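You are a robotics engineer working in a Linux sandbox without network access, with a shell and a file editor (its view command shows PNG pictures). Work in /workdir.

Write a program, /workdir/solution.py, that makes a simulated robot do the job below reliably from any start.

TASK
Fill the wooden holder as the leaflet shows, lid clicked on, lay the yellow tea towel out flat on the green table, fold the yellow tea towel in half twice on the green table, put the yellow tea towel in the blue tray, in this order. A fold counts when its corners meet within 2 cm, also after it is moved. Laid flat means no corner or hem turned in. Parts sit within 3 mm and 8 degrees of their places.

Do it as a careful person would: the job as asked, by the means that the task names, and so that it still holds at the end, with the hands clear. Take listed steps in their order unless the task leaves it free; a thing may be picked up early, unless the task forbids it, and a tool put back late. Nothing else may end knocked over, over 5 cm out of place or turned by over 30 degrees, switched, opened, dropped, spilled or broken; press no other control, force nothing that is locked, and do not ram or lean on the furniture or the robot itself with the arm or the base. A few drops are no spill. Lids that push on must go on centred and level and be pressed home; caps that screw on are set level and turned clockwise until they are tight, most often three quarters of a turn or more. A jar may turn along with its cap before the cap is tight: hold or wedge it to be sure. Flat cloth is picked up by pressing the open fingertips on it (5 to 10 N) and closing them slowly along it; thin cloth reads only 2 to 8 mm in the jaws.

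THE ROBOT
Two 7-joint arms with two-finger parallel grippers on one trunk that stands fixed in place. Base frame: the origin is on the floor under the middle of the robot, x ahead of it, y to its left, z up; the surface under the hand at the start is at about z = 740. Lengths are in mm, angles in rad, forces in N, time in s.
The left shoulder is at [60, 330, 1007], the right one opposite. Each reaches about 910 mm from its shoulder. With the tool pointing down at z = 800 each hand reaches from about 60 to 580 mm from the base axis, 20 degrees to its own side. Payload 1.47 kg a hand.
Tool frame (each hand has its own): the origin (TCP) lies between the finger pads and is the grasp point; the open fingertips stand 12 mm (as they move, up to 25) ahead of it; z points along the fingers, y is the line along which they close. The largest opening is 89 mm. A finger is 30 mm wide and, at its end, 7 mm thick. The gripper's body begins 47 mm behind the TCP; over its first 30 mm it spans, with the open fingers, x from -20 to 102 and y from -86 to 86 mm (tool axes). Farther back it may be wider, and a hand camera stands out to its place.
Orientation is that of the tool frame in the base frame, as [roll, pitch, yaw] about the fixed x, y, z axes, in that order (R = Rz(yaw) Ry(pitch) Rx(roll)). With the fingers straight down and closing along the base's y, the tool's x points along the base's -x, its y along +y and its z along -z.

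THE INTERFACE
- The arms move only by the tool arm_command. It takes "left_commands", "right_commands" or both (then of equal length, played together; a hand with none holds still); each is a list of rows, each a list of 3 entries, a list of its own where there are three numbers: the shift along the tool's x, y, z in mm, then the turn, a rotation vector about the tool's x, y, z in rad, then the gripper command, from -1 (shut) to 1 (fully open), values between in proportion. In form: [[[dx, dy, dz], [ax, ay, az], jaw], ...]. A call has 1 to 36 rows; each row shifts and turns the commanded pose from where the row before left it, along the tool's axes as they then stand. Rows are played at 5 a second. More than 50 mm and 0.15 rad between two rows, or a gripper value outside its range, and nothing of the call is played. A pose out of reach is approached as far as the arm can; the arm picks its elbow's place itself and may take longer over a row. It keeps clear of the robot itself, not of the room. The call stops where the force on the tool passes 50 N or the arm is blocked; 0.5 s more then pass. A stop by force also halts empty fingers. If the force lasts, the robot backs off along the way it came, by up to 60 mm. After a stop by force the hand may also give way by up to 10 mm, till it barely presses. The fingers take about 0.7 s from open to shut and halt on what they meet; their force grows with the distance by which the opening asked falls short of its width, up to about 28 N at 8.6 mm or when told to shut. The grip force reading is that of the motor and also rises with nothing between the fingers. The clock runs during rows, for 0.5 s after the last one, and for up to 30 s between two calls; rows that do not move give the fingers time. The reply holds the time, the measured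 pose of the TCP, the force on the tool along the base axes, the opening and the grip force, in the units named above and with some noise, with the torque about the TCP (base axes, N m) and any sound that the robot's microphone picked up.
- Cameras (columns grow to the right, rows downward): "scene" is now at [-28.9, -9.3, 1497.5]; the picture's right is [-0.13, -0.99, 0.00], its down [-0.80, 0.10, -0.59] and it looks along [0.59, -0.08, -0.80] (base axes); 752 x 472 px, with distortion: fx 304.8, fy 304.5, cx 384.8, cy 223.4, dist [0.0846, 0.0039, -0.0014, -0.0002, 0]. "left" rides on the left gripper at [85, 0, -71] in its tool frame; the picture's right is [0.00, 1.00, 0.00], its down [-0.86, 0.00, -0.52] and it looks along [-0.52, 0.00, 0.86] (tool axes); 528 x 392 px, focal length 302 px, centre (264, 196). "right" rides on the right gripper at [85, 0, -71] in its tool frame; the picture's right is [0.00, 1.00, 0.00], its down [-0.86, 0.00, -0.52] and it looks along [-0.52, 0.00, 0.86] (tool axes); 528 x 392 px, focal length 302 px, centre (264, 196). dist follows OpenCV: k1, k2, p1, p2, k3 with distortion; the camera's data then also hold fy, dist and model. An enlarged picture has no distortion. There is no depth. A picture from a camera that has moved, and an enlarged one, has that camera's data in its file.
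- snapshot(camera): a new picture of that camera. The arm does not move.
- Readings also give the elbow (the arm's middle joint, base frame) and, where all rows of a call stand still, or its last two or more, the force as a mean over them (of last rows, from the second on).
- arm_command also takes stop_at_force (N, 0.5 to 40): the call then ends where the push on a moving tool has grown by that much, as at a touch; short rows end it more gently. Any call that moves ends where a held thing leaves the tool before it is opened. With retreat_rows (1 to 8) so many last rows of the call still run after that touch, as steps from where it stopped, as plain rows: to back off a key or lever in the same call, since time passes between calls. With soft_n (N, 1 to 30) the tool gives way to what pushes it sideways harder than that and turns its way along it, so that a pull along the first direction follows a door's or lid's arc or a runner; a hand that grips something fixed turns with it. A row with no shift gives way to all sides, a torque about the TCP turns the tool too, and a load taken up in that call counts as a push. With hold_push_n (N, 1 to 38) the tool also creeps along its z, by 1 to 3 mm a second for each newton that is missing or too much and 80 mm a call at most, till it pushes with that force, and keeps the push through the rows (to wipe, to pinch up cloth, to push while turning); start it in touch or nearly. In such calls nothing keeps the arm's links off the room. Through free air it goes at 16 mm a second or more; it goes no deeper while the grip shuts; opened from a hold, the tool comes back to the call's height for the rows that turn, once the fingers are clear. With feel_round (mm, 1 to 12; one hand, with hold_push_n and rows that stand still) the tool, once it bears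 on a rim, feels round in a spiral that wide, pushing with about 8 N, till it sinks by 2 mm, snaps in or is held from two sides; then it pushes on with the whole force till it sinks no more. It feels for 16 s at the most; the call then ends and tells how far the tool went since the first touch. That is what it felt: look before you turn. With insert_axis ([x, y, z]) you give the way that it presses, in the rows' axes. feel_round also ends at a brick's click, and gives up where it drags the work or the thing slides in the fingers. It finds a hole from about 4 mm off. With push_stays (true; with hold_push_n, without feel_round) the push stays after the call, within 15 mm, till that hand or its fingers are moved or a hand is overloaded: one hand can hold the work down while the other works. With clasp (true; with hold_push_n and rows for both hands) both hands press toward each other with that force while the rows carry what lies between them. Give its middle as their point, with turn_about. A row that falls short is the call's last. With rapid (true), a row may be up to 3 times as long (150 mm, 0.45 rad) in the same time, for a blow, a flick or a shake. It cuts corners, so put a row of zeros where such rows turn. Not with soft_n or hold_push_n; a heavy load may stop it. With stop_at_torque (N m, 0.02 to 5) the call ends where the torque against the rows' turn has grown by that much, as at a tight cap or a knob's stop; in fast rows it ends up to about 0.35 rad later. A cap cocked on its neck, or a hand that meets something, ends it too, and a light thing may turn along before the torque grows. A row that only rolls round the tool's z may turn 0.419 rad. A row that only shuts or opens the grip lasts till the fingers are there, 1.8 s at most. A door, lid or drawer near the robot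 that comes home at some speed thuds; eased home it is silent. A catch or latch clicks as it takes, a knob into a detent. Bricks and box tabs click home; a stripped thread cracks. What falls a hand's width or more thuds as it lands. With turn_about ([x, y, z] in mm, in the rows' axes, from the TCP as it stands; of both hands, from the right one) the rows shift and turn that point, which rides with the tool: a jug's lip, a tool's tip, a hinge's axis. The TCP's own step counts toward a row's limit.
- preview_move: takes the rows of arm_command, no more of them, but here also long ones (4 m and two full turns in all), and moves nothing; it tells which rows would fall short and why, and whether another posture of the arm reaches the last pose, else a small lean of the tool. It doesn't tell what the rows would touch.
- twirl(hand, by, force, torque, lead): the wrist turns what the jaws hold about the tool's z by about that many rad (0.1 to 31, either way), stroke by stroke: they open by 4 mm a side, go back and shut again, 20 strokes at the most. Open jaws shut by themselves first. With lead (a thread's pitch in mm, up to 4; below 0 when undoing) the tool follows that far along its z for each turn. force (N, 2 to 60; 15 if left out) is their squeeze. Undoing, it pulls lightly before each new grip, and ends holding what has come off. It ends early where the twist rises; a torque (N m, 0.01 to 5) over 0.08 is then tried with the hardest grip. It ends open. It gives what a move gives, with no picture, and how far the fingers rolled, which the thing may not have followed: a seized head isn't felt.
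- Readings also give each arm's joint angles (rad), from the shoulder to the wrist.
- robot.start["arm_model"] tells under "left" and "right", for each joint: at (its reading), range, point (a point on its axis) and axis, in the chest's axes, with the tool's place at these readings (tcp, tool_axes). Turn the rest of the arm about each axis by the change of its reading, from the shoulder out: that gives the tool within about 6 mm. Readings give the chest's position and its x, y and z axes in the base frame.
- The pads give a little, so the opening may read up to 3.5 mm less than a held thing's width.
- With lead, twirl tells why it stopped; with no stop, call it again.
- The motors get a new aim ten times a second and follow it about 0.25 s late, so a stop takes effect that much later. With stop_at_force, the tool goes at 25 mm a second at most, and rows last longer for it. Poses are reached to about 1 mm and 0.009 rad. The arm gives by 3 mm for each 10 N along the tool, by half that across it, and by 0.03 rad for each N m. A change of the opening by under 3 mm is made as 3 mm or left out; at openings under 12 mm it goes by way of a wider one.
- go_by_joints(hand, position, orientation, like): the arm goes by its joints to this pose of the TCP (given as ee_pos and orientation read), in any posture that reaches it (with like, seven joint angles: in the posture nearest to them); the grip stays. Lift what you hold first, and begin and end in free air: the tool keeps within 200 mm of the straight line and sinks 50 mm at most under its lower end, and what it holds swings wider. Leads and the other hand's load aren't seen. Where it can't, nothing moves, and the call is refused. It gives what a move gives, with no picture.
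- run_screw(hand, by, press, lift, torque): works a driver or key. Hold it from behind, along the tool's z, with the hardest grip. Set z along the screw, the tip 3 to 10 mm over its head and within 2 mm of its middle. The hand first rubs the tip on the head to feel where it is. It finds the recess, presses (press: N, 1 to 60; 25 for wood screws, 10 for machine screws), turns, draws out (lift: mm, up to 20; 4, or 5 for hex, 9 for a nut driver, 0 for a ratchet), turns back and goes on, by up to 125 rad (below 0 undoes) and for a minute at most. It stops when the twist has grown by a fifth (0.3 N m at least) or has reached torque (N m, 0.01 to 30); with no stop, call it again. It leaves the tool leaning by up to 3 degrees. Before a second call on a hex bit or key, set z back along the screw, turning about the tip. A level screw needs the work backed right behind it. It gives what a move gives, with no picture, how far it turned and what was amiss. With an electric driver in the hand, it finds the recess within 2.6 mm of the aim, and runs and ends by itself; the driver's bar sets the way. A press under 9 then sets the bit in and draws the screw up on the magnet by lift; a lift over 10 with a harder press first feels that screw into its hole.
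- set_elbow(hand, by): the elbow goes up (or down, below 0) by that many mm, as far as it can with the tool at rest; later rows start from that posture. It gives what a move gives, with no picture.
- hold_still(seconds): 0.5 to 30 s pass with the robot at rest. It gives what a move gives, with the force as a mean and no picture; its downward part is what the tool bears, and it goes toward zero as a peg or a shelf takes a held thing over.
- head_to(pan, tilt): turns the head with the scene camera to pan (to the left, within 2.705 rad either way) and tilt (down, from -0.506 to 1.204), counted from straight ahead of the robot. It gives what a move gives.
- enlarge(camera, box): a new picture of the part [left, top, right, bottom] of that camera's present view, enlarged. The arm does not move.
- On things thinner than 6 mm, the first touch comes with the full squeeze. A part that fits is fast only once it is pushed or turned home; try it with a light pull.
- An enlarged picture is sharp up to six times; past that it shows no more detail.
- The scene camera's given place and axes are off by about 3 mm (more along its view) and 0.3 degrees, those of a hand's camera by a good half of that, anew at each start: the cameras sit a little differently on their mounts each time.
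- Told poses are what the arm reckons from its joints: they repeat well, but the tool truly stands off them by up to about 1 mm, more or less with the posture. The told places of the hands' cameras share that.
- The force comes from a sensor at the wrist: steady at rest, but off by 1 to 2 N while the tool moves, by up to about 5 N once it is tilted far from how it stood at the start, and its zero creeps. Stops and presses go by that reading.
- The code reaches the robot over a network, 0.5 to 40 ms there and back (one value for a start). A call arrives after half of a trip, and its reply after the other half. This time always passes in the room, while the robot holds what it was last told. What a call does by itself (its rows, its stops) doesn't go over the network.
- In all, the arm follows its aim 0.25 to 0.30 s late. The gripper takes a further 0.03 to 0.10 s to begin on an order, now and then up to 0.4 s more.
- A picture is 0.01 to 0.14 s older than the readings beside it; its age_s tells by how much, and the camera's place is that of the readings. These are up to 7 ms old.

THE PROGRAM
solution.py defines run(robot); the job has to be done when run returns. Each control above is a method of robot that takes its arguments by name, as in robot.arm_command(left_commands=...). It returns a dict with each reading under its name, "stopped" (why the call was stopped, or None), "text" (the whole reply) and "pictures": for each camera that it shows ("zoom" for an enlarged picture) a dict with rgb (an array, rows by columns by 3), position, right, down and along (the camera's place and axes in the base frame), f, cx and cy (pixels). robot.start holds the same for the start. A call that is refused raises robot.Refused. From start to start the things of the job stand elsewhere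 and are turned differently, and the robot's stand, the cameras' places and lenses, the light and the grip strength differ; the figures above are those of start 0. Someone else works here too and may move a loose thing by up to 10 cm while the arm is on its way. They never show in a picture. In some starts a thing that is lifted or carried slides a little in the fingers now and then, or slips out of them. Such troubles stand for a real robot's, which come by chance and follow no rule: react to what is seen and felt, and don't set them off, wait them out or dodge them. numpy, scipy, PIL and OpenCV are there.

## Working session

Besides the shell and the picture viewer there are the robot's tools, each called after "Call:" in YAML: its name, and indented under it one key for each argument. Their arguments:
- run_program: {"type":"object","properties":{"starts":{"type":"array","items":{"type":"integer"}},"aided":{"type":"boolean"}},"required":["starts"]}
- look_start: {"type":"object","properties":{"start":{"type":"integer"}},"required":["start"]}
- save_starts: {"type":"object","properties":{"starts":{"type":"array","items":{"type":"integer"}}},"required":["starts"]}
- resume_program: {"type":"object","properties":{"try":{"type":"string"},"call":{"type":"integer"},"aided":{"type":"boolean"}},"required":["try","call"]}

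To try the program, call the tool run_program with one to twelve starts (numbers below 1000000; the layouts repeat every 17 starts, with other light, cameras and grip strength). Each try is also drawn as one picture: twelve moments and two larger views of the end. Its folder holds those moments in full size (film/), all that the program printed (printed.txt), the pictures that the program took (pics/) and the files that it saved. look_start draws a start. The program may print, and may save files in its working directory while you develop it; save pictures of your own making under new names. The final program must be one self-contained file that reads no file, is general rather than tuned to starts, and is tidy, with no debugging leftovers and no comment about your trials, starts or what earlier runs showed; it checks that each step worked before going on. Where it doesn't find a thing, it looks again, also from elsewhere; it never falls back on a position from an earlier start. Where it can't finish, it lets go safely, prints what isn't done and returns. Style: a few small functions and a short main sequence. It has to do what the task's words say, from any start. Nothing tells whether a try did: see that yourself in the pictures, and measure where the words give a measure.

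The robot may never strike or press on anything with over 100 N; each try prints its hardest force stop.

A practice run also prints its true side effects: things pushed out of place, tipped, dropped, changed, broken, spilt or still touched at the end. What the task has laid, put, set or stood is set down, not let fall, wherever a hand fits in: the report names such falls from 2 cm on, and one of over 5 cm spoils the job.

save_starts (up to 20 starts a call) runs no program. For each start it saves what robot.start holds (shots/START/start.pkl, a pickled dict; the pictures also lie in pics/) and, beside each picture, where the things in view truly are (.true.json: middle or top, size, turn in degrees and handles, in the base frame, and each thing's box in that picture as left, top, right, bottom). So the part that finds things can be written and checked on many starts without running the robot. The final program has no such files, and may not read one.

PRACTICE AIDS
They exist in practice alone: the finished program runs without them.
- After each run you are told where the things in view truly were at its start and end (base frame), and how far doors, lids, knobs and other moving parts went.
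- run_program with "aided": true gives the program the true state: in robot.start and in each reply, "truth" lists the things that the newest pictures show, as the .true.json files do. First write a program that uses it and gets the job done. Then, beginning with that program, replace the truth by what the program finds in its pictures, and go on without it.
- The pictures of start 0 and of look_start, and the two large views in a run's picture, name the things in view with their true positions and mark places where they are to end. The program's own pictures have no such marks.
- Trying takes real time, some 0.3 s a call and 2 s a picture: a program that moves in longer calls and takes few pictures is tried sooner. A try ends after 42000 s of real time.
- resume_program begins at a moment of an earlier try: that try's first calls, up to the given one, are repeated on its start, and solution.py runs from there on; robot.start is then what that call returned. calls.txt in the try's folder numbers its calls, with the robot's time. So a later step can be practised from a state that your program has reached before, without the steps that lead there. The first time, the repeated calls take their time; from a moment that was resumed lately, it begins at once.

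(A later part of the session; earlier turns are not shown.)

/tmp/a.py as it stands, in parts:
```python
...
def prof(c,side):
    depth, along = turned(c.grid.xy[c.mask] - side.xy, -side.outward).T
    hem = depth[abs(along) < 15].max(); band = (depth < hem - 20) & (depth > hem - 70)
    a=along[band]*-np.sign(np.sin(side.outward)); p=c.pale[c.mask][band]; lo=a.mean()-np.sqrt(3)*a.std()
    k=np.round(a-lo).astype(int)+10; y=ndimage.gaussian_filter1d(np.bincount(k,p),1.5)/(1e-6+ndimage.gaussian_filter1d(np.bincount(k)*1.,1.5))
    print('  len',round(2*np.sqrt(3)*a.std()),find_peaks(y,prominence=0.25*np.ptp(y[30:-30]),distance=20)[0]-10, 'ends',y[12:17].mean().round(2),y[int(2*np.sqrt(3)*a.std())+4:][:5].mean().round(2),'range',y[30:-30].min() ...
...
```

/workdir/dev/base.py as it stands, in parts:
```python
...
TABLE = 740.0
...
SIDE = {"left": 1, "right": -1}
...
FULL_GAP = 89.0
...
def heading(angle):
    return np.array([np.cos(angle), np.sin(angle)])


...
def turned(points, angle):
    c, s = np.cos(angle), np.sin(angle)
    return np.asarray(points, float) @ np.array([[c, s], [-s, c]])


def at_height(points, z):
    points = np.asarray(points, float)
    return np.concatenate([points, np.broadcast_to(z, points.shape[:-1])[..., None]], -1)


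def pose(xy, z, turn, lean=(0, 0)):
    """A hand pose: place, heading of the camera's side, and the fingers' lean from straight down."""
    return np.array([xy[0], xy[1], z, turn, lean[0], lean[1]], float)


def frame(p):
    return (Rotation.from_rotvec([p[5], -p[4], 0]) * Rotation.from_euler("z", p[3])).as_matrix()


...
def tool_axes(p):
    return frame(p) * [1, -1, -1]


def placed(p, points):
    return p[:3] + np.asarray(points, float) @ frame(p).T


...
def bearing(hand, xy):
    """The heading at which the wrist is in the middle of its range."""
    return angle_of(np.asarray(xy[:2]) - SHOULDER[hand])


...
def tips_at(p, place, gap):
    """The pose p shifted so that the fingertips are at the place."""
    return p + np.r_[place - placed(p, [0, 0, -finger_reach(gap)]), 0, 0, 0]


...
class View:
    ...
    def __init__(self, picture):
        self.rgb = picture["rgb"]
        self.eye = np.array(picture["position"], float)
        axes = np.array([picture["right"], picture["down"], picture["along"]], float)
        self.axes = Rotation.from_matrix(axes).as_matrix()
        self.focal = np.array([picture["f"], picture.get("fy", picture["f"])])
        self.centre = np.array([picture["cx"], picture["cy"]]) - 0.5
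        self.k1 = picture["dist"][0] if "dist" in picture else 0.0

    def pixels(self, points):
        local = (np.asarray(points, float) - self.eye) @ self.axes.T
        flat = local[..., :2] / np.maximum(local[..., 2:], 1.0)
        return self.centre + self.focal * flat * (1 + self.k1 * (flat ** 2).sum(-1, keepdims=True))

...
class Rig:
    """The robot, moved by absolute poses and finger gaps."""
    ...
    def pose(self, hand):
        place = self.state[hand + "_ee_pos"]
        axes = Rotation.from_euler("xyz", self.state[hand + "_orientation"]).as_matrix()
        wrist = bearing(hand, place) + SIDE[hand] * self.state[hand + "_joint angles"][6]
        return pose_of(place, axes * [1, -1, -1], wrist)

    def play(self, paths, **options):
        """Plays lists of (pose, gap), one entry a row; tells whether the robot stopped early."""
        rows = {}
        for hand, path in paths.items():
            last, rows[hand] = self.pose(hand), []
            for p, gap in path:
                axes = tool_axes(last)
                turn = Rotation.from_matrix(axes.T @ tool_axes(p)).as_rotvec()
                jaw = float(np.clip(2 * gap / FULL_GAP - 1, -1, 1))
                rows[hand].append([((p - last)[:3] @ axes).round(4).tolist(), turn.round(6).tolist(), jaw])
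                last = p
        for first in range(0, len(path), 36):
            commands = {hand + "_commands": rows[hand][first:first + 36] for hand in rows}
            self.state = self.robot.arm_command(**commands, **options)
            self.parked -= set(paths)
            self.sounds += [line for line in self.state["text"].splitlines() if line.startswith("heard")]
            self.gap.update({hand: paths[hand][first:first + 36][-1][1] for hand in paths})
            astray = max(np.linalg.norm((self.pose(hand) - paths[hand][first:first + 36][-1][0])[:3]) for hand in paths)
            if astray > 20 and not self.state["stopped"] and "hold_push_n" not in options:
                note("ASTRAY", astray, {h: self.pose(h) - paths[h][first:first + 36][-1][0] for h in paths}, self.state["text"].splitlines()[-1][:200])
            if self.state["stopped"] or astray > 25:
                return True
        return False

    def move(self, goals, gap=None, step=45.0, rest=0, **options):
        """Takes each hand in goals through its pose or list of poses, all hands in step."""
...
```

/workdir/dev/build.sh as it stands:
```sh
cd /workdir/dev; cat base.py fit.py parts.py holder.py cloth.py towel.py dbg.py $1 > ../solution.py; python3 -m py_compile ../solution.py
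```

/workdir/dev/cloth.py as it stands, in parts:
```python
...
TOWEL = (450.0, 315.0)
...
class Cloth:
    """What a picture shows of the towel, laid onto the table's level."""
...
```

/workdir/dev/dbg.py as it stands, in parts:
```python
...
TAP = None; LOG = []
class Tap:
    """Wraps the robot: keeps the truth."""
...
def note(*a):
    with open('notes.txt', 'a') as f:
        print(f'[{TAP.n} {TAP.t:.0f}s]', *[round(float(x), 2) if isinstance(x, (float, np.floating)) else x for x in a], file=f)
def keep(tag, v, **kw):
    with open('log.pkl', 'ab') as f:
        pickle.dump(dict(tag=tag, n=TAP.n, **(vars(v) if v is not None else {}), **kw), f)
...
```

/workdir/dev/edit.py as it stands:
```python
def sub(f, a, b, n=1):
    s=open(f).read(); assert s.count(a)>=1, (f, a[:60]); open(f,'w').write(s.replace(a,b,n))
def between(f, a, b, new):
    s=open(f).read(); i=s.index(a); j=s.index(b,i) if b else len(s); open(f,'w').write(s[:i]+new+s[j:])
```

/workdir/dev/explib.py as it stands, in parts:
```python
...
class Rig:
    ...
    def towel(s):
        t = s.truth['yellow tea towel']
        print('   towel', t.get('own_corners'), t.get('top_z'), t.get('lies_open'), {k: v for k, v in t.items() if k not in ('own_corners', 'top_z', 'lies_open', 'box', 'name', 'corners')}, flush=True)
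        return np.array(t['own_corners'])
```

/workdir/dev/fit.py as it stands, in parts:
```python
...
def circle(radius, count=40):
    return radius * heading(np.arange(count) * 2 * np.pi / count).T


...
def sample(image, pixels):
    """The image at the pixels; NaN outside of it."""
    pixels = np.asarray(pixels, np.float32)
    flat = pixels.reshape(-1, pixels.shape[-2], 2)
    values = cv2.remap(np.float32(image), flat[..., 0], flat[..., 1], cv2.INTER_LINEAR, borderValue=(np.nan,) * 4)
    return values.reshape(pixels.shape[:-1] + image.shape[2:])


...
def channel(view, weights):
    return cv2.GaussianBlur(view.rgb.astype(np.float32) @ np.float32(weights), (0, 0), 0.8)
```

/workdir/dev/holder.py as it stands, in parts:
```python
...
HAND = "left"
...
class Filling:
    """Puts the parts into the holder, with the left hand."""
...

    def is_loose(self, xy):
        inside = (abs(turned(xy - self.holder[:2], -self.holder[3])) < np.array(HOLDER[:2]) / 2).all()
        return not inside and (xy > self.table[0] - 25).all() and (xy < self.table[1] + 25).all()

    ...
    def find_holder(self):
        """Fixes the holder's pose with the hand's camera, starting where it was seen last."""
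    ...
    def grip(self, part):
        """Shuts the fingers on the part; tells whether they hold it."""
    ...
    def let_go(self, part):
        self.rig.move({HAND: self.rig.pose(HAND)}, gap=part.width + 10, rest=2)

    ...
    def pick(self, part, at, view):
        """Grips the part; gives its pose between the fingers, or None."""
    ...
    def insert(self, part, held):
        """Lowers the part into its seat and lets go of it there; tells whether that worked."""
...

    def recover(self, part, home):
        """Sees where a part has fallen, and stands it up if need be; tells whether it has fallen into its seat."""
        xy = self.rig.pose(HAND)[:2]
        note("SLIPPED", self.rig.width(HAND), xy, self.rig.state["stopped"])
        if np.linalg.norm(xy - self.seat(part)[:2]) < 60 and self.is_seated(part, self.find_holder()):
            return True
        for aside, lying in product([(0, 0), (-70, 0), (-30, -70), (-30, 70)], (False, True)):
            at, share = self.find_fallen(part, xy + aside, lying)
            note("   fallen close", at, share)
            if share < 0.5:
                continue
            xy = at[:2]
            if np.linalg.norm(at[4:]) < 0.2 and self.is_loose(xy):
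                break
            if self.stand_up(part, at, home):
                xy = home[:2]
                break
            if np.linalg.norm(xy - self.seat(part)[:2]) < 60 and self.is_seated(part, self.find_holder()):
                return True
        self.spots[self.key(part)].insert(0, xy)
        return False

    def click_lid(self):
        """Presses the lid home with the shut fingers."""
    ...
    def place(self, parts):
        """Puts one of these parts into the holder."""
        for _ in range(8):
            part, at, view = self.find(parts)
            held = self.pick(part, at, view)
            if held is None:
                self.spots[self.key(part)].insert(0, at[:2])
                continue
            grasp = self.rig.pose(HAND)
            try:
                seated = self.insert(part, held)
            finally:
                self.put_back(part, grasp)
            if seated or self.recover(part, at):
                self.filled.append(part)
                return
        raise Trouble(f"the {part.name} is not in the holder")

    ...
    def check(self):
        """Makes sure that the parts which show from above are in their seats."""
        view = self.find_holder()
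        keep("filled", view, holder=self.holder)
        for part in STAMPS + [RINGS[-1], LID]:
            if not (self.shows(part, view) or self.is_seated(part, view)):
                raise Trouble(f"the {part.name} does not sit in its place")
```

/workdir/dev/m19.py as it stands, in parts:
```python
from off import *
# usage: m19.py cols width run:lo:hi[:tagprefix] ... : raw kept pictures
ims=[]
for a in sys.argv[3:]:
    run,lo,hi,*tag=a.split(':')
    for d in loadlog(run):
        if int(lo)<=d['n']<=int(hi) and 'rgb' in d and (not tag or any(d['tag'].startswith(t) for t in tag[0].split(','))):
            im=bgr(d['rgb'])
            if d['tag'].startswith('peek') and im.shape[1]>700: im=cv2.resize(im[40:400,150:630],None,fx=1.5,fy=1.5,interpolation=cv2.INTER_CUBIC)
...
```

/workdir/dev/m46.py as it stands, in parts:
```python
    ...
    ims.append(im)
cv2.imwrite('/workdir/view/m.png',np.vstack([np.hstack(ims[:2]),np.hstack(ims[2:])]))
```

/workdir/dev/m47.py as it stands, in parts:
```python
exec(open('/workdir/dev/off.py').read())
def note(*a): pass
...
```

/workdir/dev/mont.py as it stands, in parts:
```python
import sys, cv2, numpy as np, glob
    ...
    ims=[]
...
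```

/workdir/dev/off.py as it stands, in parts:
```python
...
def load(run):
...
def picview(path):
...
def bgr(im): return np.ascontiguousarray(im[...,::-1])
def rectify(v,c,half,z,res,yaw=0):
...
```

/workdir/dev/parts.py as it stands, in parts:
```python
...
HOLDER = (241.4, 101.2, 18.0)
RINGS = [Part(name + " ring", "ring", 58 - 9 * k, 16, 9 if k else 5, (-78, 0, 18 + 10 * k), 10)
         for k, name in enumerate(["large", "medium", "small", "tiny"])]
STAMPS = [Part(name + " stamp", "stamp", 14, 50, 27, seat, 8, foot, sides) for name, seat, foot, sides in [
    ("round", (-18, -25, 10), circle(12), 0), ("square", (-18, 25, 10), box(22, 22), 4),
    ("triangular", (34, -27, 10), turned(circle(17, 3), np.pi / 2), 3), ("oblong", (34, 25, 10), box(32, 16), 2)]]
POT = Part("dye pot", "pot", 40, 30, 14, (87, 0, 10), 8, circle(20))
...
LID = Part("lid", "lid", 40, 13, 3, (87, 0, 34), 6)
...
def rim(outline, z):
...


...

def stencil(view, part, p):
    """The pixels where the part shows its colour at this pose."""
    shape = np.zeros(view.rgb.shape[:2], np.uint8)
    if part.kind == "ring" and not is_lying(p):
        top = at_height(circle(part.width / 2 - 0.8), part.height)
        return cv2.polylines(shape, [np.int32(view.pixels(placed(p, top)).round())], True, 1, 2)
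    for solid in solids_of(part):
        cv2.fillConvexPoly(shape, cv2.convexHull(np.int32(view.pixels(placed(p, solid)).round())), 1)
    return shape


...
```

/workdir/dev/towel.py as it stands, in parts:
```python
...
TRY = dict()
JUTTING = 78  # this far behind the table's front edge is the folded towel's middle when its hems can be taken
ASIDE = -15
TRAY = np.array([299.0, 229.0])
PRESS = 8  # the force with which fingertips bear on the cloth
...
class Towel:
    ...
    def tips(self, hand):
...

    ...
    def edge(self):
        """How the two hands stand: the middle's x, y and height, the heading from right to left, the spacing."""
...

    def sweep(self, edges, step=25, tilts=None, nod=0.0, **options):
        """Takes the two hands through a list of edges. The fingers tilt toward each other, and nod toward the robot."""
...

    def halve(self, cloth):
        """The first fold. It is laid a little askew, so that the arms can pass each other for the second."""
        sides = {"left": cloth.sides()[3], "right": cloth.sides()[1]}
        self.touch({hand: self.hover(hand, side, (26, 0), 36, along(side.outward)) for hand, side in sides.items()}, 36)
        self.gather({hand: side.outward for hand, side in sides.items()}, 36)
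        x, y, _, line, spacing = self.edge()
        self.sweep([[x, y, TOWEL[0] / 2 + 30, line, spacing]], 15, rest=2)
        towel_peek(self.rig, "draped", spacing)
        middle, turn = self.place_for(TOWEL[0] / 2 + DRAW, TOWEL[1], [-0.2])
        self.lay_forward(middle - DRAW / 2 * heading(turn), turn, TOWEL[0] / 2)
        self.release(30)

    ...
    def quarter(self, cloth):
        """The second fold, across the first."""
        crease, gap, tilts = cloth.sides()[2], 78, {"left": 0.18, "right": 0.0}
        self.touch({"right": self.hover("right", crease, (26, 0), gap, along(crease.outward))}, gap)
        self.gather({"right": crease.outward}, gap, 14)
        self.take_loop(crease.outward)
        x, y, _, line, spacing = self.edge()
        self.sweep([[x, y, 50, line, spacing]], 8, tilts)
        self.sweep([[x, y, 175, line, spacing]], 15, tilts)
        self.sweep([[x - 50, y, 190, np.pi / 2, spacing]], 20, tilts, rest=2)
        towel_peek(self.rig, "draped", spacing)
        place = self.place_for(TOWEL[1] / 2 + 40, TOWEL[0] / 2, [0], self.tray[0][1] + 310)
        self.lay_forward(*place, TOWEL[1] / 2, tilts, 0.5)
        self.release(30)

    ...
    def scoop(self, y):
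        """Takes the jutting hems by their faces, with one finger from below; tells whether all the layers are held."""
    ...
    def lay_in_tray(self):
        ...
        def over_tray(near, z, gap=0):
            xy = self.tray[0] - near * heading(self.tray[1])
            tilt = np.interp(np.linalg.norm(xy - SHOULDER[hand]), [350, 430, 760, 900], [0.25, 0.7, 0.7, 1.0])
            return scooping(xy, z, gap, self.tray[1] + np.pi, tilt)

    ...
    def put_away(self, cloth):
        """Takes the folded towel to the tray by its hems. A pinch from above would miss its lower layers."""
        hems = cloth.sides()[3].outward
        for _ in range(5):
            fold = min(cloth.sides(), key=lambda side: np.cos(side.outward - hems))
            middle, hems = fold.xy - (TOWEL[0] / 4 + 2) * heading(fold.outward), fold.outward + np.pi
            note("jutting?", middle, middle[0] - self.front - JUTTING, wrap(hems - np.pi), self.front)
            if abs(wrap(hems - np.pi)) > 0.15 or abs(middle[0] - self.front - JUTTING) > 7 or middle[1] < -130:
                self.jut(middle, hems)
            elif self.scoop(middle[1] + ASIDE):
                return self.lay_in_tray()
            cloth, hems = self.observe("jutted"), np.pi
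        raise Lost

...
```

```bash
cd /workdir; cat > /tmp/ed.py <<'E'
import sys; sys.path.insert(0,'/workdir/dev')
from edit import *
f='/workdir/dev/towel.py'
sub(f,'JUTTING = 78  # this far behind the table\'s front edge is the folded towel\'s middle when its hems can be taken\nASIDE = -15\n',
 'JUTTING = 74  # this far behind the table\'s front edge is the folded towel\'s middle when its hems can be taken\nASIDE = 15  # the hems are taken this far to the right of their middle, toward the loose corners\n')
sub(f,'abs(middle[0] - self.front - JUTTING) > 7 or','not -6 < middle[0] - self.front - JUTTING < 12 or')
sub(f,'self.scoop(middle[1] + ASIDE)','self.scoop(middle[1] - ASIDE)')
sub(f,'xy = self.tray[0] - near * heading(self.tray[1])','xy = self.tray[0] - turned([near, ASIDE], self.tray[1])')
sub(f,'''    def halve(self, cloth):
        """The first fold. It is laid a little askew, so that the arms can pass each other for the second."""''','''    def imbalance(self, hand):
        """By how much one of the flaps that lie out from the lifted ridge is the longer one, at this hand's hem."""
        xy, outward = self.tips(hand)[:2], self.edge()[3] + np.pi * (hand == "right")
        view = self.rig.view(hand)
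        cloth = Cloth(view, xy - 220, xy + 220)
        out, across = turned(cloth.grid.xy[cloth.mask] - xy, -outward).T
        ends = across[abs(out + 5) < 15]
        balance_note(self, hand, view, xy, outward, ends.max(initial=0), ends.min(initial=0))
        return abs(ends.max(initial=0) + ends.min(initial=0))

    def halve(self, cloth):
        """The first fold, laid a little askew. Its lower layer cannot be seen afterward, so it is measured on the way."""''')
sub(f,'''        self.sweep([[x, y, TOWEL[0] / 2 + 30, line, spacing]], 15, rest=2)
''','''        self.sweep([[x, y, 100, line, spacing]], 15, rest=1)
        uneven = max(map(self.imbalance, SIDE))
        self.sweep([[x, y, TOWEL[0] / 2 + 30, line, spacing]], 15, rest=2)
''')
sub(f,'''        self.sweep([[x, y, 50, line, spacing]], 8, tilts)
''','''        self.sweep([[x, y, 50, line, spacing]], 8, tilts, rest=1)
        uneven = self.imbalance("left")
''')
f='/workdir/dev/dbg.py'
open(f,'a').write('''
def balance_note(t, hand, view, xy, outward, hi, lo):
    T = TAP.truth.get('yellow tea towel'); d = ()
    if T:
        C = np.array(T['own_corners'], float); o, a = turned(C[:, :2] - xy, -outward).T; near = o > -100
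        d = ('true', a[near].round(), 'out', o[near].round(), 'z', C[near, 2] - TABLE)
    note('  BALANCE', hand, hi + lo, hi, lo, *d)
    keep('balance', view, xy=xy, outward=outward, truth=T, hand=hand)
def true_gap(times):
    C = np.array(TAP.truth['yellow tea towel']['own_corners'], float); D = np.linalg.norm(C[:, None] - C[None], axis=-1)
    return D.max() if times == 2 else min(max(D[0, 1], D[2, 3]), max(D[0, 3], D[1, 2]))
''')
E
python3 /tmp/ed.py; python3 dev/m19.py 3 420 "050_start121:205:270" 2>&1 | tail -3; ls runs/050_start121/pics | tr '\n' ' ' | cut -c1-100; grep -n -E "lid|SLIP|fallen" runs/050_start121/notes.txt | cut -c1-220 | tail -30
```

```text
000_left.json 000_left.png 000_right.json 000_right.png 000_scene.json 000_scene.png 004_scene.json 
97:[330 404s] SLIPPED 49.7 [511.2 364. ] None
98:[333 406s] fallen [511.68 366.82 745.52   0.    -0.05  -0.01] 1.0 [{'name': 'dye pot lid', 'centre': [509.0, 364.0, 747.0], 'size': [40.0, 40.0, 13.0], 'yaw': -7.0, 'tilt': 180, 'foot_top_z': [740.0, 753.0]}]
99:[335 410s] fallen [510.11 366.54 742.95   0.    -0.13  -0.03] 0.92 [{'name': 'dye pot lid', 'centre': [509.0, 364.0, 747.0], 'size': [40.0, 40.0, 13.0], 'yaw': -7.0, 'tilt': 180, 'foot_top_z': [740.0, 753.0]}]
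100:[336 410s]    fallen close [511.34 366.79 743.69   0.     0.01   0.01] 0.95
101:[339 414s] inspect lid [511.33 366.45 743.55   0.  ] 0.97
134:[440 529s] SLIPPED 49.7 [510.7 367.8] None
135:[443 531s] fallen [509.18 369.98 743.47   2.62  -0.25  -0.02] 1.0 [{'name': 'dye pot lid', 'centre': [509.0, 367.0, 747.0], 'size': [40.0, 40.0, 13.0], 'yaw': -7.0, 'tilt': 180, 'foot_top_z': [740.0, 753.0]}]
136:[445 535s] fallen [510.53 370.15 743.21   3.14  -0.12  -0.01] 0.96 [{'name': 'dye pot lid', 'centre': [509.0, 367.0, 747.0], 'size': [40.0, 40.0, 13.0], 'yaw': -7.0, 'tilt': 180, 'foot_top_z': [740.0, 753.0]}]
137:[446 535s]    fallen close [511.57 370.19 743.92   3.14  -0.     0.  ] 0.97
138:[449 539s] inspect lid [511.65 370.24 743.31   0.  ] 0.98
171:[550 654s] SLIPPED 49.7 [511.5 369.8] None
172:[553 656s] fallen [511.96 372.33 746.34   0.    -0.05  -0.  ] 1.0 [{'name': 'dye pot lid', 'centre': [509.0, 369.0, 747.0], 'size': [40.0, 40.0, 13.0], 'yaw': -6.0, 'tilt': 180, 'foot_top_z': [740.0, 753.0]}]
173:[555 660s] fallen [510.02 372.03 743.32   3.67  -0.15   0.01] 0.95 [{'name': 'dye pot lid', 'centre': [509.0, 369.0, 747.0], 'size': [40.0, 40.0, 13.0], 'yaw': -6.0, 'tilt': 180, 'foot_top_z': [740.0, 753.0]}]
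174:[556 660s]    fallen close [511.17 371.96 743.85   3.67   0.01   0.01] 0.94
175:[559 664s] inspect lid [510.93 372.14 743.66   0.  ] 0.96
208:[660 779s] SLIPPED 49.7 [511.1 371.2] None
209:[663 782s] fallen [511.25 373.88 745.46   3.14  -0.05  -0.01] 1.0 [{'name': 'dye pot lid', 'centre': [509.0, 371.0, 747.0], 'size': [40.0, 40.0, 13.0], 'yaw': -6.0, 'tilt': 180, 'foot_top_z': [740.0, 753.0]}]
210:[665 786s] fallen [510.16 373.66 743.35   2.62  -0.13  -0.02] 0.93 [{'name': 'dye pot lid', 'centre': [509.0, 371.0, 747.0], 'size': [40.0, 40.0, 13.0], 'yaw': -6.0, 'tilt': 180, 'foot_top_z': [740.0, 753.0]}]
211:[666 786s]    fallen close [511.08 373.79 743.79   2.62   0.     0.  ] 0.94
212:[669 789s] inspect lid [510.83 373.68 743.72   0.  ] 0.97
214:[676 798s] SLIPPED 29.5 [579.2 314.1] stopped in row 5 (left hand): the held thing left the tool; the commanded pose is now the measured one
215:[679 800s] fallen [546.32 325.7  742.73   3.14   0.03  -0.01] 0.85 [{'name': 'dye pot lid', 'centre': [544.0, 323.0, 747.0], 'size': [40.0, 40.0, 13.0], 'yaw': -9.0, 'tilt': 180, 'foot_top_z': [740.0, 753.0]}]
216:[681 804s] fallen [546.21 325.47 742.84   2.09  -0.08   0.01] 0.88 [{'name': 'dye pot lid', 'centre': [544.0, 323.0, 747.0], 'size': [40.0, 40.0, 13.0], 'yaw': -9.0, 'tilt': 180, 'foot_top_z': [740.0, 753.0]}]
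217:[682 804s]    fallen close [547.11 325.51 743.64   2.09   0.01   0.  ] 0.95
218:[685 808s] inspect lid [546.71 325.55 743.84   0.  ] 0.98
251:[786 921s] SLIPPED 49.7 [545.1 326.2] None
252:[789 924s] fallen [545.83 329.1  745.25   2.62  -0.04   0.01] 1.0 [{'name': 'dye pot lid', 'centre': [543.0, 326.0, 747.0], 'size': [40.0, 40.0, 13.0], 'yaw': -10.0, 'tilt': 179, 'foot_top_z': [740.0, 754.0]}]
253:[791 928s] fallen [544.32 328.69 742.86   3.67  -0.1   -0.02] 0.91 [{'name': 'dye pot lid', 'centre': [543.0, 326.0, 747.0], 'size': [40.0, 40.0, 13.0], 'yaw': -10.0, 'tilt': 179, 'foot_top_z': [740.0, 754.0]}]
254:[792 928s]    fallen close [545.43 328.94 743.84   3.67   0.01   0.01] 0.95
255:[792 928s] TROUBLE the lid is not in the holder
```

```bash
cd /workdir; sed -n 56,72p runs/050_start121/notes.txt | cut -c1-250; python3 - <<'E'
exec(open('/workdir/dev/off.py').read())
import re
ims=[]
for run in sorted(glob.glob('/workdir/runs/050_*')):
    for l in open(run+'/notes.txt'):
        m=re.match(r'\[(\d+) \d+s\] inspect lid \[([^\]]*)\]',l)
        if m:
            n=int(m.group(1)); p=np.array(m.group(2).split(),float)
            fs=[f for f in glob.glob(f'{run}/pics/{n:03d}_zoom.png')]
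            if not fs: continue
            v=picview(fs[0]); im=bgr(rectify(v,p,28,p[2]+13,0.3)); 
            b=channel(v,[0,0,1]); prof=[np.nanmedian(sample(b,v.pixels(at_height(circle(r,60)+p[:2],p[2]+13)))) for r in (4,8,12,14,15,16,17,18,19)]
            lo=[np.nanpercentile(sample(b,v.pixels(at_height(circle(r,60)+p[:2],p[2]+13))),20) for r in (14,15,16)]
            print(run[-3:],n,np.round(np.array(prof)/prof[-2],2),np.round(np.array(lo)/prof[-2],2))
            cv2.putText(im,f'{run[-3:]}:{n}',(2,12),0,0.45,(0,0,255)); ims.append(im)
while len(ims)%7: ims.append(ims[0]*0)
cv2.imwrite('/workdir/view/m.png',np.vstack([np.hstack(ims[i:i+7]) for i in range(0,len(ims),7)]))
E
```

```text
[199 248s] fallen [593.15 332.64 743.39   3.67   0.04  -0.01] 0.82 [{'name': 'dye pot lid', 'centre': [449.0, 390.0, 821.0], 'size': [40.0, 40.0, 13.0], 'yaw': -164.0, 'tilt': 0, 'foot_top_z': [815.0, 828.0]}]
[200 248s]    fallen close [591.25 332.83 740.31   3.67   0.32   0.02] 0.54
[213 270s] inspect lid [454.85 393.4  743.68   0.  ] 1.0
[215 272s] pregrasp [-1.07 -0.5   0.    0.  ] 0.93 [0.16 0.   0.  ]
[220 279s] SLIPPED 30.0 [530.7 337.7] stopped in row 5 (left hand): the held thing left the tool; the commanded pose is now the measured one
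[223 281s] fallen [510.12 365.96 742.49   3.14  -0.23   0.08] 0.89 [{'name': 'dye pot lid', 'centre': [510.0, 362.0, 747.0], 'size': [40.0, 40.0, 13.0], 'yaw': -5.0, 'tilt': 180, 'foot_top_z': [740.0, 753.0]}]
[225 285s] fallen [511.18 365.16 743.63   0.    -0.17   0.01] 0.9 [{'name': 'dye pot lid', 'centre': [510.0, 362.0, 747.0], 'size': [40.0, 40.0, 13.0], 'yaw': -5.0, 'tilt': 180, 'foot_top_z': [740.0, 753.0]}]
[226 285s]    fallen close [512.02 364.9  743.63   0.    -0.     0.  ] 0.96
[229 289s] inspect lid [512.1  364.98 743.49   0.  ] 0.97
[231 291s] pregrasp [-0.8  -0.31  0.    0.  ] 0.99 [0.08 0.   0.  ]
[238 300s]    free fit [0.45 2.35 0.88 0.   1.02 0.16] 1.0
[238 300s] compare part [-0.42  2.24  0.    0.   -0.38  0.07] 1.0 holder [ 0.04  0.27  0.01 -0.03] 0.99
[242 305s] down [-0.89  0.13] [-0.05 -0.29  6.1 ] [0.7 0.3 0.7] 39.1 stopped in row 5 (left hand): the force on the tool changed 
[245 308s] down [ 0.1  -0.01] [ 0.88 -0.21  5.9 ] [0.7 0.4 0.4] 39.1 stopped in row 6 (left hand): the force on the tool changed 
[248 311s] down [-0.74  1.12] [-1.12  1.59  6.2 ] [1.1 0.2 0.5] 39.1 stopped in row 4 (left hand): the force on the tool changed 
[251 315s] down [-1.88  0.28] [-1.51 -0.2   6.2 ] [0.8 0.1 0.3] 39.1 stopped in row 7 (left hand): the force on the tool changed 
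[254 318s] down [-1.04 -0.85] [-0.4  -0.61  6.1 ] [0.7 0.4 0.2] 39.1 stopped in row 6 (left hand): the force on the tool changed 
119 175 [nan nan nan nan nan nan nan nan nan] [nan nan nan]
120 183 [nan nan nan nan nan nan nan nan nan] [nan nan nan]
122 172 [nan nan nan nan nan nan nan nan nan] [nan nan nan]
123 172 [nan nan nan nan nan nan nan nan nan] [nan nan nan]
127 188 [nan nan nan nan nan nan nan nan nan] [nan nan nan]
130 180 [1.03 1.01 1.04 0.97 0.93 0.93 0.96 1.   1.02] [0.87 0.86 0.84]<stdin>:12: RuntimeWarning: All-NaN slice encountered
numpy/lib/_nanfunctions_impl.py:1406: RuntimeWarning: All-NaN slice encountered
  return _nanquantile_unchecked(
```

View /workdir/view/m.png

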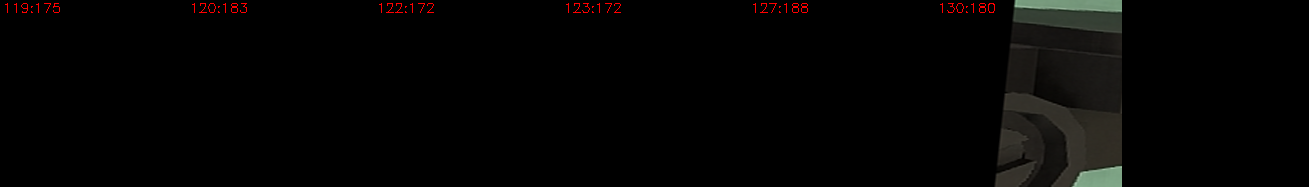

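```bash
cd /workdir; cat > dev/m48.py <<'E'
exec(open('/workdir/dev/off.py').read())
import re, json
ims=[]
for run in sorted(glob.glob('/workdir/runs/050_*')+glob.glob('/workdir/runs/04[012]_*')):
    seen=set()
    for l in open(run+'/notes.txt'):
        m=re.match(r'\[(\d+) \d+s\] inspect lid \[([^\]]*)\]',l)
        if m:
            n=int(m.group(1)); p=np.array(m.group(2).split(),float)
            for f in sorted(glob.glob(f'{run}/pics/*_zoom.json')):
                d=json.load(open(f)); k=int(os.path.basename(f)[:3])
                if not (n<=k<n*1.35+10) or f in seen or not 930<d['position'][2]<970: continue
                v=picview(f[:-5]+'.png')
                if np.linalg.norm(v.pixels(p[:3]+[0,0,20])-np.array(v.rgb.shape[1::-1])/2)>40: continue
                seen.add(f)
                im=bgr(rectify(v,p,28,p[2]+13,0.35)); b=channel(v,[0,0,1])
                ring=lambda r: sample(b,v.pixels(at_height(circle(r,60)+p[:2],p[2]+13)))
                mid=np.median([ring(r) for r in (4,8)])
                print(run[-3:],k,np.round([np.percentile(ring(r),25)/mid for r in (10,12,14,15,16,17,18)],2), np.round(np.ptp(np.log([ring(r) for r in np.arange(10,17.6,.5)]),axis=0).mean(),2))
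                cv2.putText(im,f'{run[-3:]}:{k}',(2,12),0,0.45,(0,0,255)); ims.append(im); break
while len(ims)%8: ims.append(ims[0]*0)
cv2.imwrite('/workdir/view/m.png',np.vstack([np.hstack(ims[i:i+8]) for i in range(0,len(ims),8)]))
E
python3 dev/m48.py
```

```text
102 334 [1.   1.01 1.02 1.03 1.03 1.04 1.04] 0.11
103 201 [0.89 0.88 0.86 0.86 0.85 0.84 0.82] 0.07
104 201 [0.99 0.98 0.96 0.98 0.97 0.97 0.98] 0.11
106 208 [0.88 0.84 0.82 0.82 0.81 0.82 0.81] 0.04
108 221 [0.97 0.98 0.97 0.97 0.97 0.96 0.96] 0.05
110 201 [0.97 0.97 0.98 0.98 0.98 0.99 0.98] 0.05
112 230 [0.94 0.94 0.94 0.95 0.95 0.94 0.94] 0.03
114 212 [1.   1.01 1.04 1.07 1.08 1.09 1.1 ] 0.12
115 221 [0.9  0.89 0.89 0.89 0.88 0.89 0.89] 0.02
117 204 [0.98 0.99 0.99 0.99 1.   0.99 1.  ] 0.08
118 213 [0.97 0.96 0.94 0.91 0.91 0.9  0.88] 0.06
119 205 [1.   1.   1.   1.   1.01 1.01 1.  ] 0.06
120 214 [0.96 0.95 0.93 0.92 0.92 0.91 0.89] 0.07
121 218 [0.98 0.98 0.98 0.98 0.98 0.98 0.98] 0.05
121 247 [0.74 0.62 0.44 0.48 0.67 0.78 1.  ] 0.68
121 261 [0.79 0.67 0.45 0.47 0.66 0.81 0.98] 0.63
121 377 [0.76 0.63 0.42 0.46 0.65 0.79 0.98] 0.65
121 492 [0.78 0.68 0.43 0.46 0.62 0.8  0.98] 0.64
121 606 [0.75 0.63 0.43 0.46 0.7  0.81 0.98] 0.67
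121 723 [0.73 0.6  0.41 0.45 0.68 0.78 0.95] 0.7
121 739 [0.76 0.62 0.43 0.47 0.66 0.74 0.93] 0.68
122 202 [0.83 0.82 0.82 0.82 0.81 0.82 0.82] 0.05
123 203 [0.92 0.92 0.92 0.92 0.92 0.92 0.91] 0.05
124 215 [0.89 0.89 0.9  0.89 0.89 0.88 0.88] 0.03
125 260 [0.98 0.97 0.96 0.96 0.96 0.96 0.96] 0.04
126 227 [0.98 0.99 1.   0.99 1.   1.01 1.  ] 0.07
127 217 [0.97 0.98 0.98 0.98 0.98 0.98 0.98] 0.05
128 251 [0.96 0.96 0.97 0.97 0.98 0.98 0.98] 0.03
129 200 [0.96 0.96 0.97 0.96 0.96 0.96 0.96] 0.07
130 210 [0.99 1.01 1.03 1.04 1.06 1.07 1.08] 0.11
```

View /workdir/view/m.png

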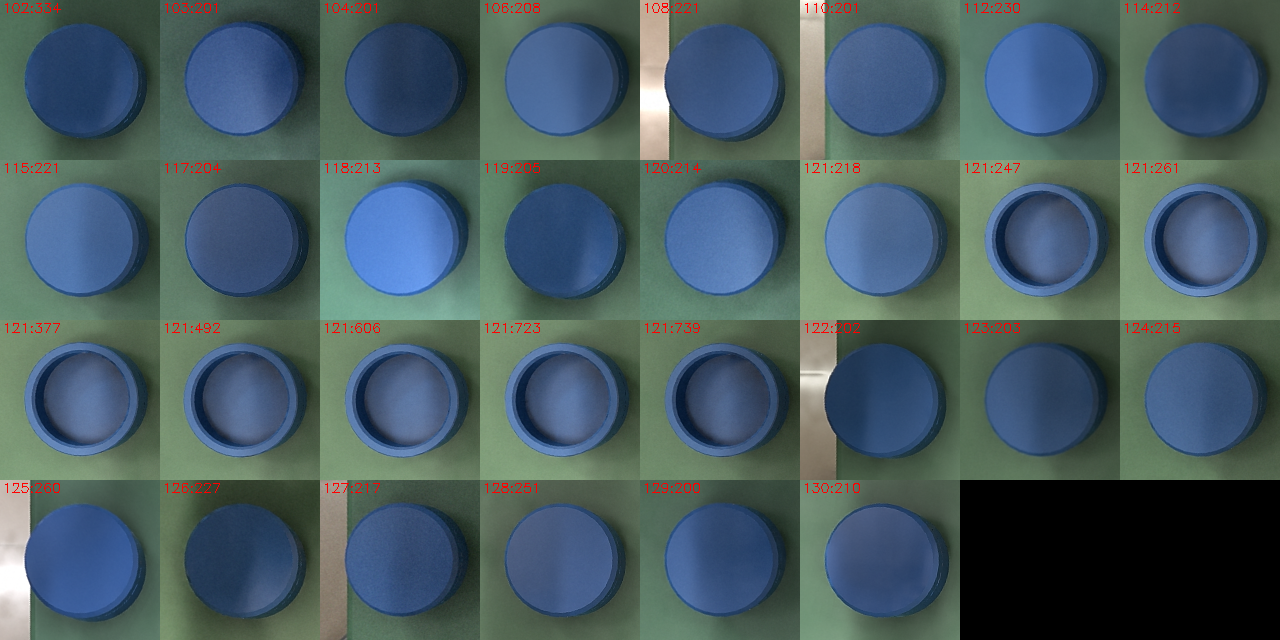

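```bash
cd /workdir; cp dev/holder.py dev/holder2.py; cat > /tmp/ed.py <<'E'
import sys; sys.path.insert(0,'/workdir/dev')
from edit import *
f='/workdir/dev/base.py'
sub(f,'''    def play(self, paths, **options):
        """Plays lists of (pose, gap), one entry a row; tells whether the robot stopped early."""
        rows = {}
        for hand, path in paths.items():
            last, rows[hand] = self.pose(hand), []
            for p, gap in path:
                axes = tool_axes(last)
                turn = Rotation.from_matrix(axes.T @ tool_axes(p)).as_rotvec()
                jaw = float(np.clip(2 * gap / FULL_GAP - 1, -1, 1))
                rows[hand].append([((p - last)[:3] @ axes).round(4).tolist(), turn.round(6).tolist(), jaw])
                last = p
        for first in range(0, len(path), 36):
''','''    def rows(self, hand, path):
        """The commands for a list of (pose, gap)."""
        last, rows = self.pose(hand), []
        for p, gap in path:
            axes = tool_axes(last)
            turn = Rotation.from_matrix(axes.T @ tool_axes(p)).as_rotvec()
            jaw = float(np.clip(2 * gap / FULL_GAP - 1, -1, 1))
            rows.append([((p - last)[:3] @ axes).round(4).tolist(), turn.round(6).tolist(), jaw])
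            last = p
        return rows

    def can_reach(self, hand, poses, gap):
        rows = self.rows(hand, [(p, gap) for p in poses])
        return "fall short" not in self.robot.preview_move(**{hand + "_commands": rows})["text"]

    def play(self, paths, **options):
        """Plays lists of (pose, gap), one entry a row; tells whether the robot stopped early."""
        rows = {hand: self.rows(hand, path) for hand, path in paths.items()}
        for first in range(0, max(map(len, rows.values())), 36):
''')
f='/workdir/dev/parts.py'
sub(f,'''def stencil(view, part, p):''','''def is_upturned(view, lid):
    """Whether the lid at this pose shows its hollow side, with the dark wall inside its rim."""
    rings = np.array([placed(lid, at_height(circle(radius), LID.height)) for radius in np.arange(10, 17.6, 0.5)])
    note("upturned?", np.ptp(np.log(sample(channel(view, [0, 0, 1]), view.pixels(rings)) + 1), axis=0).mean())
    return np.ptp(np.log(sample(channel(view, [0, 0, 1]), view.pixels(rings)) + 1), axis=0).mean() > 0.27


def stencil(view, part, p):''')
f='/workdir/dev/holder.py'
sub(f,'''    def is_loose(self, xy):
        inside = (abs(turned(xy - self.holder[:2], -self.holder[3])) < np.array(HOLDER[:2]) / 2).all()
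        return not inside and (xy''','''    def off_holder(self, points):
        return (abs(turned(points - self.holder[:2], -self.holder[3])) - np.array(HOLDER[:2]) / 2).max(-1)

    def is_loose(self, xy):
        return self.off_holder(xy) > 0 and (xy''')
sub(f,'''    def recover(self, part, home):''','''    def turn_over(self, xy):
        """Turns the upturned lid over in two quarter turns, between which it stands on its rim."""
        rig, ahead, gap = self.rig, bearing(HAND, xy), LID.width + 14

        def on_lid(turn, pitch, z):
            p = pose(xy, 0, turn, pitch * heading(turn))
            return tips_at(p, at_height(xy, TABLE + z) + frame(p) @ [12, 0, -5], LID.width)

        def merit(turn):
            room = self.off_holder(xy + np.outer(np.arange(-200, 140, 10), heading(turn))).min()
            reach = rig.can_reach(HAND, [on_lid(turn, pitch, 20) for pitch in (1.1, 0.3, -0.55)], gap)
            note("   heading", turn - ahead, reach, room)
            return reach, min(room, 100) - 10 * abs(turn - ahead)

        turn = max(ahead + np.arange(-1.8, 1.81, 0.3), key=merit)
        rig.move({HAND: [on_lid(turn, 1.05, 110), on_lid(turn, 1.05, 30)]}, gap=gap, step=25)
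        for low, pitch, high in [(7, -0.5, 20), (20, -0.25, 11)]:
            rig.move({HAND: [on_lid(turn, 0.3, 20)] * (low > 10) + [on_lid(turn, 1.05, low)]}, step=5, rest=1)
            if not self.grip(LID):
                return
            rig.move({HAND: [on_lid(turn, 1.05, 35), on_lid(turn, pitch, 35), on_lid(turn, pitch, high + 6)]}, step=8)
            rig.move({HAND: on_lid(turn, pitch, high - 3)}, step=2, stop_at_force=3)
            self.let_go(LID)
            rig.view(HAND); note("   turned", rig.pose(HAND) - on_lid(turn, pitch, high), TAP.truth.get("dye pot lid"))

    def recover(self, part, home):''')
sub(f,'''            held = self.pick(part, at, view)
''','''            upturned = part is LID and is_upturned(view, at)
            held = self.turn_over(at[:2]) if upturned else self.pick(part, at, view)
''')
E
python3 /tmp/ed.py; cat > dev/m49.py <<'E'
exec(open('/workdir/dev/off.py').read())
import re, json
out=[]
def note(*a): out.append(round(float(a[1]),2))
for run in sorted(glob.glob('/workdir/runs/050_*')+glob.glob('/workdir/runs/04[012]_*')):
    seen=set()
    for l in open(run+'/notes.txt'):
        m=re.match(r'\[(\d+) \d+s\] inspect lid \[([^\]]*)\]',l)
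        if m:
            n=int(m.group(1)); p=np.array(m.group(2).split(),float)
            for f in sorted(glob.glob(f'{run}/pics/*_zoom.json')):
                d=json.load(open(f)); k=int(os.path.basename(f)[:3])
                if not (n<=k<n*1.35+10) or f in seen or not 930<d['position'][2]<970: continue
                v=picview(f[:-5]+'.png')
                if np.linalg.norm(v.pixels(p[:3]+[0,0,20])-np.array(v.rgb.shape[1::-1])/2)>40: continue
                seen.add(f); g=f'{run}/pics/{k-1:03d}_left.png'
                if os.path.exists(g): is_upturned(picview(g),np.r_[p,0,0])
                break
print(out)
E
python3 dev/m49.py; cat > dev/e29.py <<'E'
def run(robot):
    robot = Tap(robot); rig = Rig(robot)
    rig.parked = {'right'}
    f = Filling(rig, (np.array([376., -700]), np.array([1050., 700])))
    f.filled = RINGS + STAMPS + [POT]
    f.holder = pose((686, 314), 743.5, np.radians(-99)); f.levels = [743.5] * 5
    f.spots['lid'] = [np.array([512., 365])]
    try:
        f.find_holder()
        f.place([LID]); f.click_lid(); f.check()
    except Trouble as e:
        note('TROUBLE', repr(e))
    note('real', time.time()-robot.t0)
E
grep -m3 "holder" runs/050_start121/notes.txt | cut -c1-200; sh dev/build.sh e29.py; python3 dev/lint.py | grep -v used
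```

```text
[0.05, 0.06, 0.08, 0.05, 0.04, 0.03, 0.03, 0.06, 0.03, 0.04, 0.06, 0.04, 0.07, 0.05, 0.66, 0.58, 0.56, 0.56, 0.57, 0.64, 0.62, 0.05, 0.04, 0.03, 0.04, 0.05, 0.05, 0.03, 0.07, 0.05]
[7 13s] holder [689.61 316.7  736.21   4.55   0.     0.  ] [689.41 316.99 742.95   4.56   0.     0.  ]
[19 26s] compare part [ 0.19  2.   -0.01  0.   -0.94  0.79] 0.64 holder [-0.23 -0.1   0.03  0.14] 0.91
[37 47s] compare part [ 0.07  2.22  0.02  0.   -0.94  0.55] 0.59 holder [0.39 0.23 0.03 0.05] 0.93
```

```bash
cd /workdir; sed -i 's/pose((686, 314), 743.5, np.radians(-99))/pose((689.4, 317), 743.5, 4.56)/' dev/e29.py; sh dev/build.sh e29.py; sed -n 224,229p runs/050_start121/calls.txt
```

```text
224 285.3 s arm_command
225 285.3 s snapshot
226 288.3 s enlarge
227 289.3 s arm_command
228 289.3 s snapshot
229 289.4 s enlarge
```

Call:
resume_program:
  try: "050_start121"
  call: 226
  aided: true

```text
start 121: the program ran to its end; ended at 364 s after 65 calls; force stops 0; side effects: none; picture: runs/070_start121/film.png
truly, at the start (base frame, mm): wooden holder middle [687.0, 314.0, 769.0], turned -99.0 degrees; large pastry ring middle [475.0, 295.0, 748.0], turned 10.0 degrees; medium pastry ring middle [542.0, 523.0, 748.0], turned 18.0 degrees; small pastry ring middle [546.0, 115.0, 748.0], turned -160.0 degrees; tiny pastry ring middle [547.0, 214.0, 748.0], turned 79.0 degrees; round cake stamp middle [638.0, 472.0, 765.0], turned 109.0 degrees; square cake stamp middle [575.0, 409.0, 765.0], turned -58.0 degrees; triangular cake stamp middle [462.0, 562.0, 765.0], turned -26.0 degrees; oblong cake stamp middle [518.0, 374.0, 765.0], turned -89.0 degrees; dye pot middle [405.0, 73.0, 755.0], turned 179.0 degrees; dye pot lid middle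 [450.0, 388.0, 746.0], turned -165.0 degrees; yellow tea towel middle [530.0, -25.0, 760.0], its own corners [[450.0, -92.0, 741.0], [601.0, -119.0, 745.0], [663.0, 38.0, 741.0], [505.0, 100.0, 741.0]], 25% lying open; green table top [715.0, 0.0, 740.0], turned -90.0 degrees; tray top [595.0, -363.0, 744.0], turned -114.0 degrees; blue tray middle [595.0, -363.0, 752.0], turned -114.0 degrees
truly, at the end (base frame, mm): wooden holder middle [687.0, 314.0, 769.0], turned -99.0 degrees; large pastry ring middle [698.0, 392.0, 766.0], turned 19.0 degrees; medium pastry ring middle [698.0, 392.0, 776.0], turned 1.0 degrees; small pastry ring middle [699.0, 392.0, 786.0], turned -55.0 degrees; tiny pastry ring middle [698.0, 392.0, 796.0], turned 98.0 degrees; round cake stamp middle [665.0, 336.0, 775.0], turned 81.0 degrees; square cake stamp middle [714.0, 328.0, 775.0], turned -99.0 degrees; triangular cake stamp middle [659.0, 284.0, 775.0], turned -99.0 degrees; oblong cake stamp middle [707.0, 277.0, 775.0], turned -99.0 degrees; dye pot middle [672.0, 229.0, 765.0], turned -154.0 degrees; dye pot lid middle [672.0, 229.0, 781.0], turned -42.0 degrees; yellow tea towel middle [530.0, -25.0, 760.0], its own corners [[450.0, -92.0, 741.0], [601.0, -119.0, 745.0], [663.0, 38.0, 741.0], [506.0, 102.0, 741.0]], 25% lying open; green table top [715.0, 0.0, 740.0], turned -90.0 degrees; tray top [595.0, -363.0, 744.0], turned -114.0 degrees; holder leaflet middle [905.0, 302.0, 873.0], turned -91.0 degrees
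```

```bash
cd /workdir; cut -c1-260 runs/070_*/notes.txt
```

```text
[3 291s] holder [689.4  317.   743.5    4.56   0.     0.  ] [689.13 317.22 742.68   1.42   0.     0.  ]
[6 294s] inspect lid [512.02 364.93 743.56   0.  ] 0.98
[6 294s] upturned? 0.62
[7 294s]    heading -1.8 True 131.38
[8 294s]    heading -1.5 True 92.98
[9 294s]    heading -1.2 True 58.04
[10 294s]    heading -0.9 True 29.68
[11 294s]    heading -0.6 True 10.45
[12 294s]    heading -0.3 True 2.04
[13 294s]    heading 0.0 True 5.23
[14 294s]    heading 0.3 True 19.71
[15 294s]    heading 0.6 True 44.2
[16 294s]    heading 0.9 True 76.52
[17 294s]    heading 1.2 True 113.76
[18 294s]    heading 1.5 True 99.64
[19 294s]    heading 1.8 True 42.73
[27 310s]    turned [ 0.11  0.23 -2.29 -0.01 -0.    0.  ] {'name': 'dye pot lid', 'centre': [517.0, 363.0, 760.0], 'size': [40.0, 40.0, 13.0], 'yaw': -18.0, 'tilt': 90, 'foot_top_z': [734.0, 786.0]}
[34 323s]    turned [-0.34  0.37  1.8   0.    0.   -0.  ] {'name': 'dye pot lid', 'centre': [510.0, 361.0, 746.0], 'size': [40.0, 40.0, 13.0], 'yaw': -28.0, 'tilt': 0, 'foot_top_z': [740.0, 753.0]}
[38 326s] inspect lid [512.74 363.39 742.55   0.  ] 0.99
[38 326s] upturned? 0.04
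[40 328s] pregrasp [ 0.23 -0.09  0.    0.  ] 0.79 [0.07 0.   0.  ]
[47 337s]    free fit [-0.69  2.06 -1.01  0.    0.34  0.38] 1.0
[47 337s] compare part [ 0.27  2.2  -0.    0.    1.78  0.71] 0.95 holder [ 0.67 -0.48  0.    0.03] 0.98
[51 343s] down [-0.89  0.14] [-0.04 -0.14  1.37] [ 0.7 -0.1  1.2] 39.1 stopped in row 8 (left hand): the force on the tool changed 
[55 352s] touch [  0.59  -0.28 -14.2 ]
[56 353s] pressed [  0.69  -0.38 -14.3 ] [0.5 0.9 3.1] [] None
[57 354s] pressed [  0.89  -0.48 -14.4 ] [-0.4  0.4  7.2] [] None
[58 356s] pressed [  1.39  -0.48 -14.6 ] [-1.4  0.8  9.8] [] None
[59 357s] pressed [  1.69  -0.48 -14.7 ] [-1.5  1.  12.3] [] None
[60 358s] pressed [  2.29  -0.78 -15.2 ] [-2.   1.1 14.6] [] None
[61 358s] SOUND ['heard: snap']
[61 359s] pressed [  1.89  -0.68 -15.7 ] [-4.8  2.  18. ] ['heard: snap'] None
[65 364s] holder [689.79 316.74 743.5    4.56   0.     0.  ] [689.29 317.07 743.04   1.42   0.     0.  ]
[65 364s] check round stamp [0.37 0.29 0.   0.   0.   0.  ] 0.62
[65 364s] check square stamp [-0.41 -1.03  0.    0.01  0.    0.  ] 0.63
[65 364s] check triangular stamp [-0.07 -0.58  0.   -0.05  0.    0.  ] 0.74
[65 364s] check oblong stamp [-0.06  0.01  0.   -0.01  0.    0.  ] 0.8
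[65 364s] check tiny ring [0.15 0.01 0.   0.   0.   0.  ] 0.75
[65 364s] check lid [-0.59  0.34  0.    0.    0.    0.  ] 0.91
[65 364s] real 129.97
```

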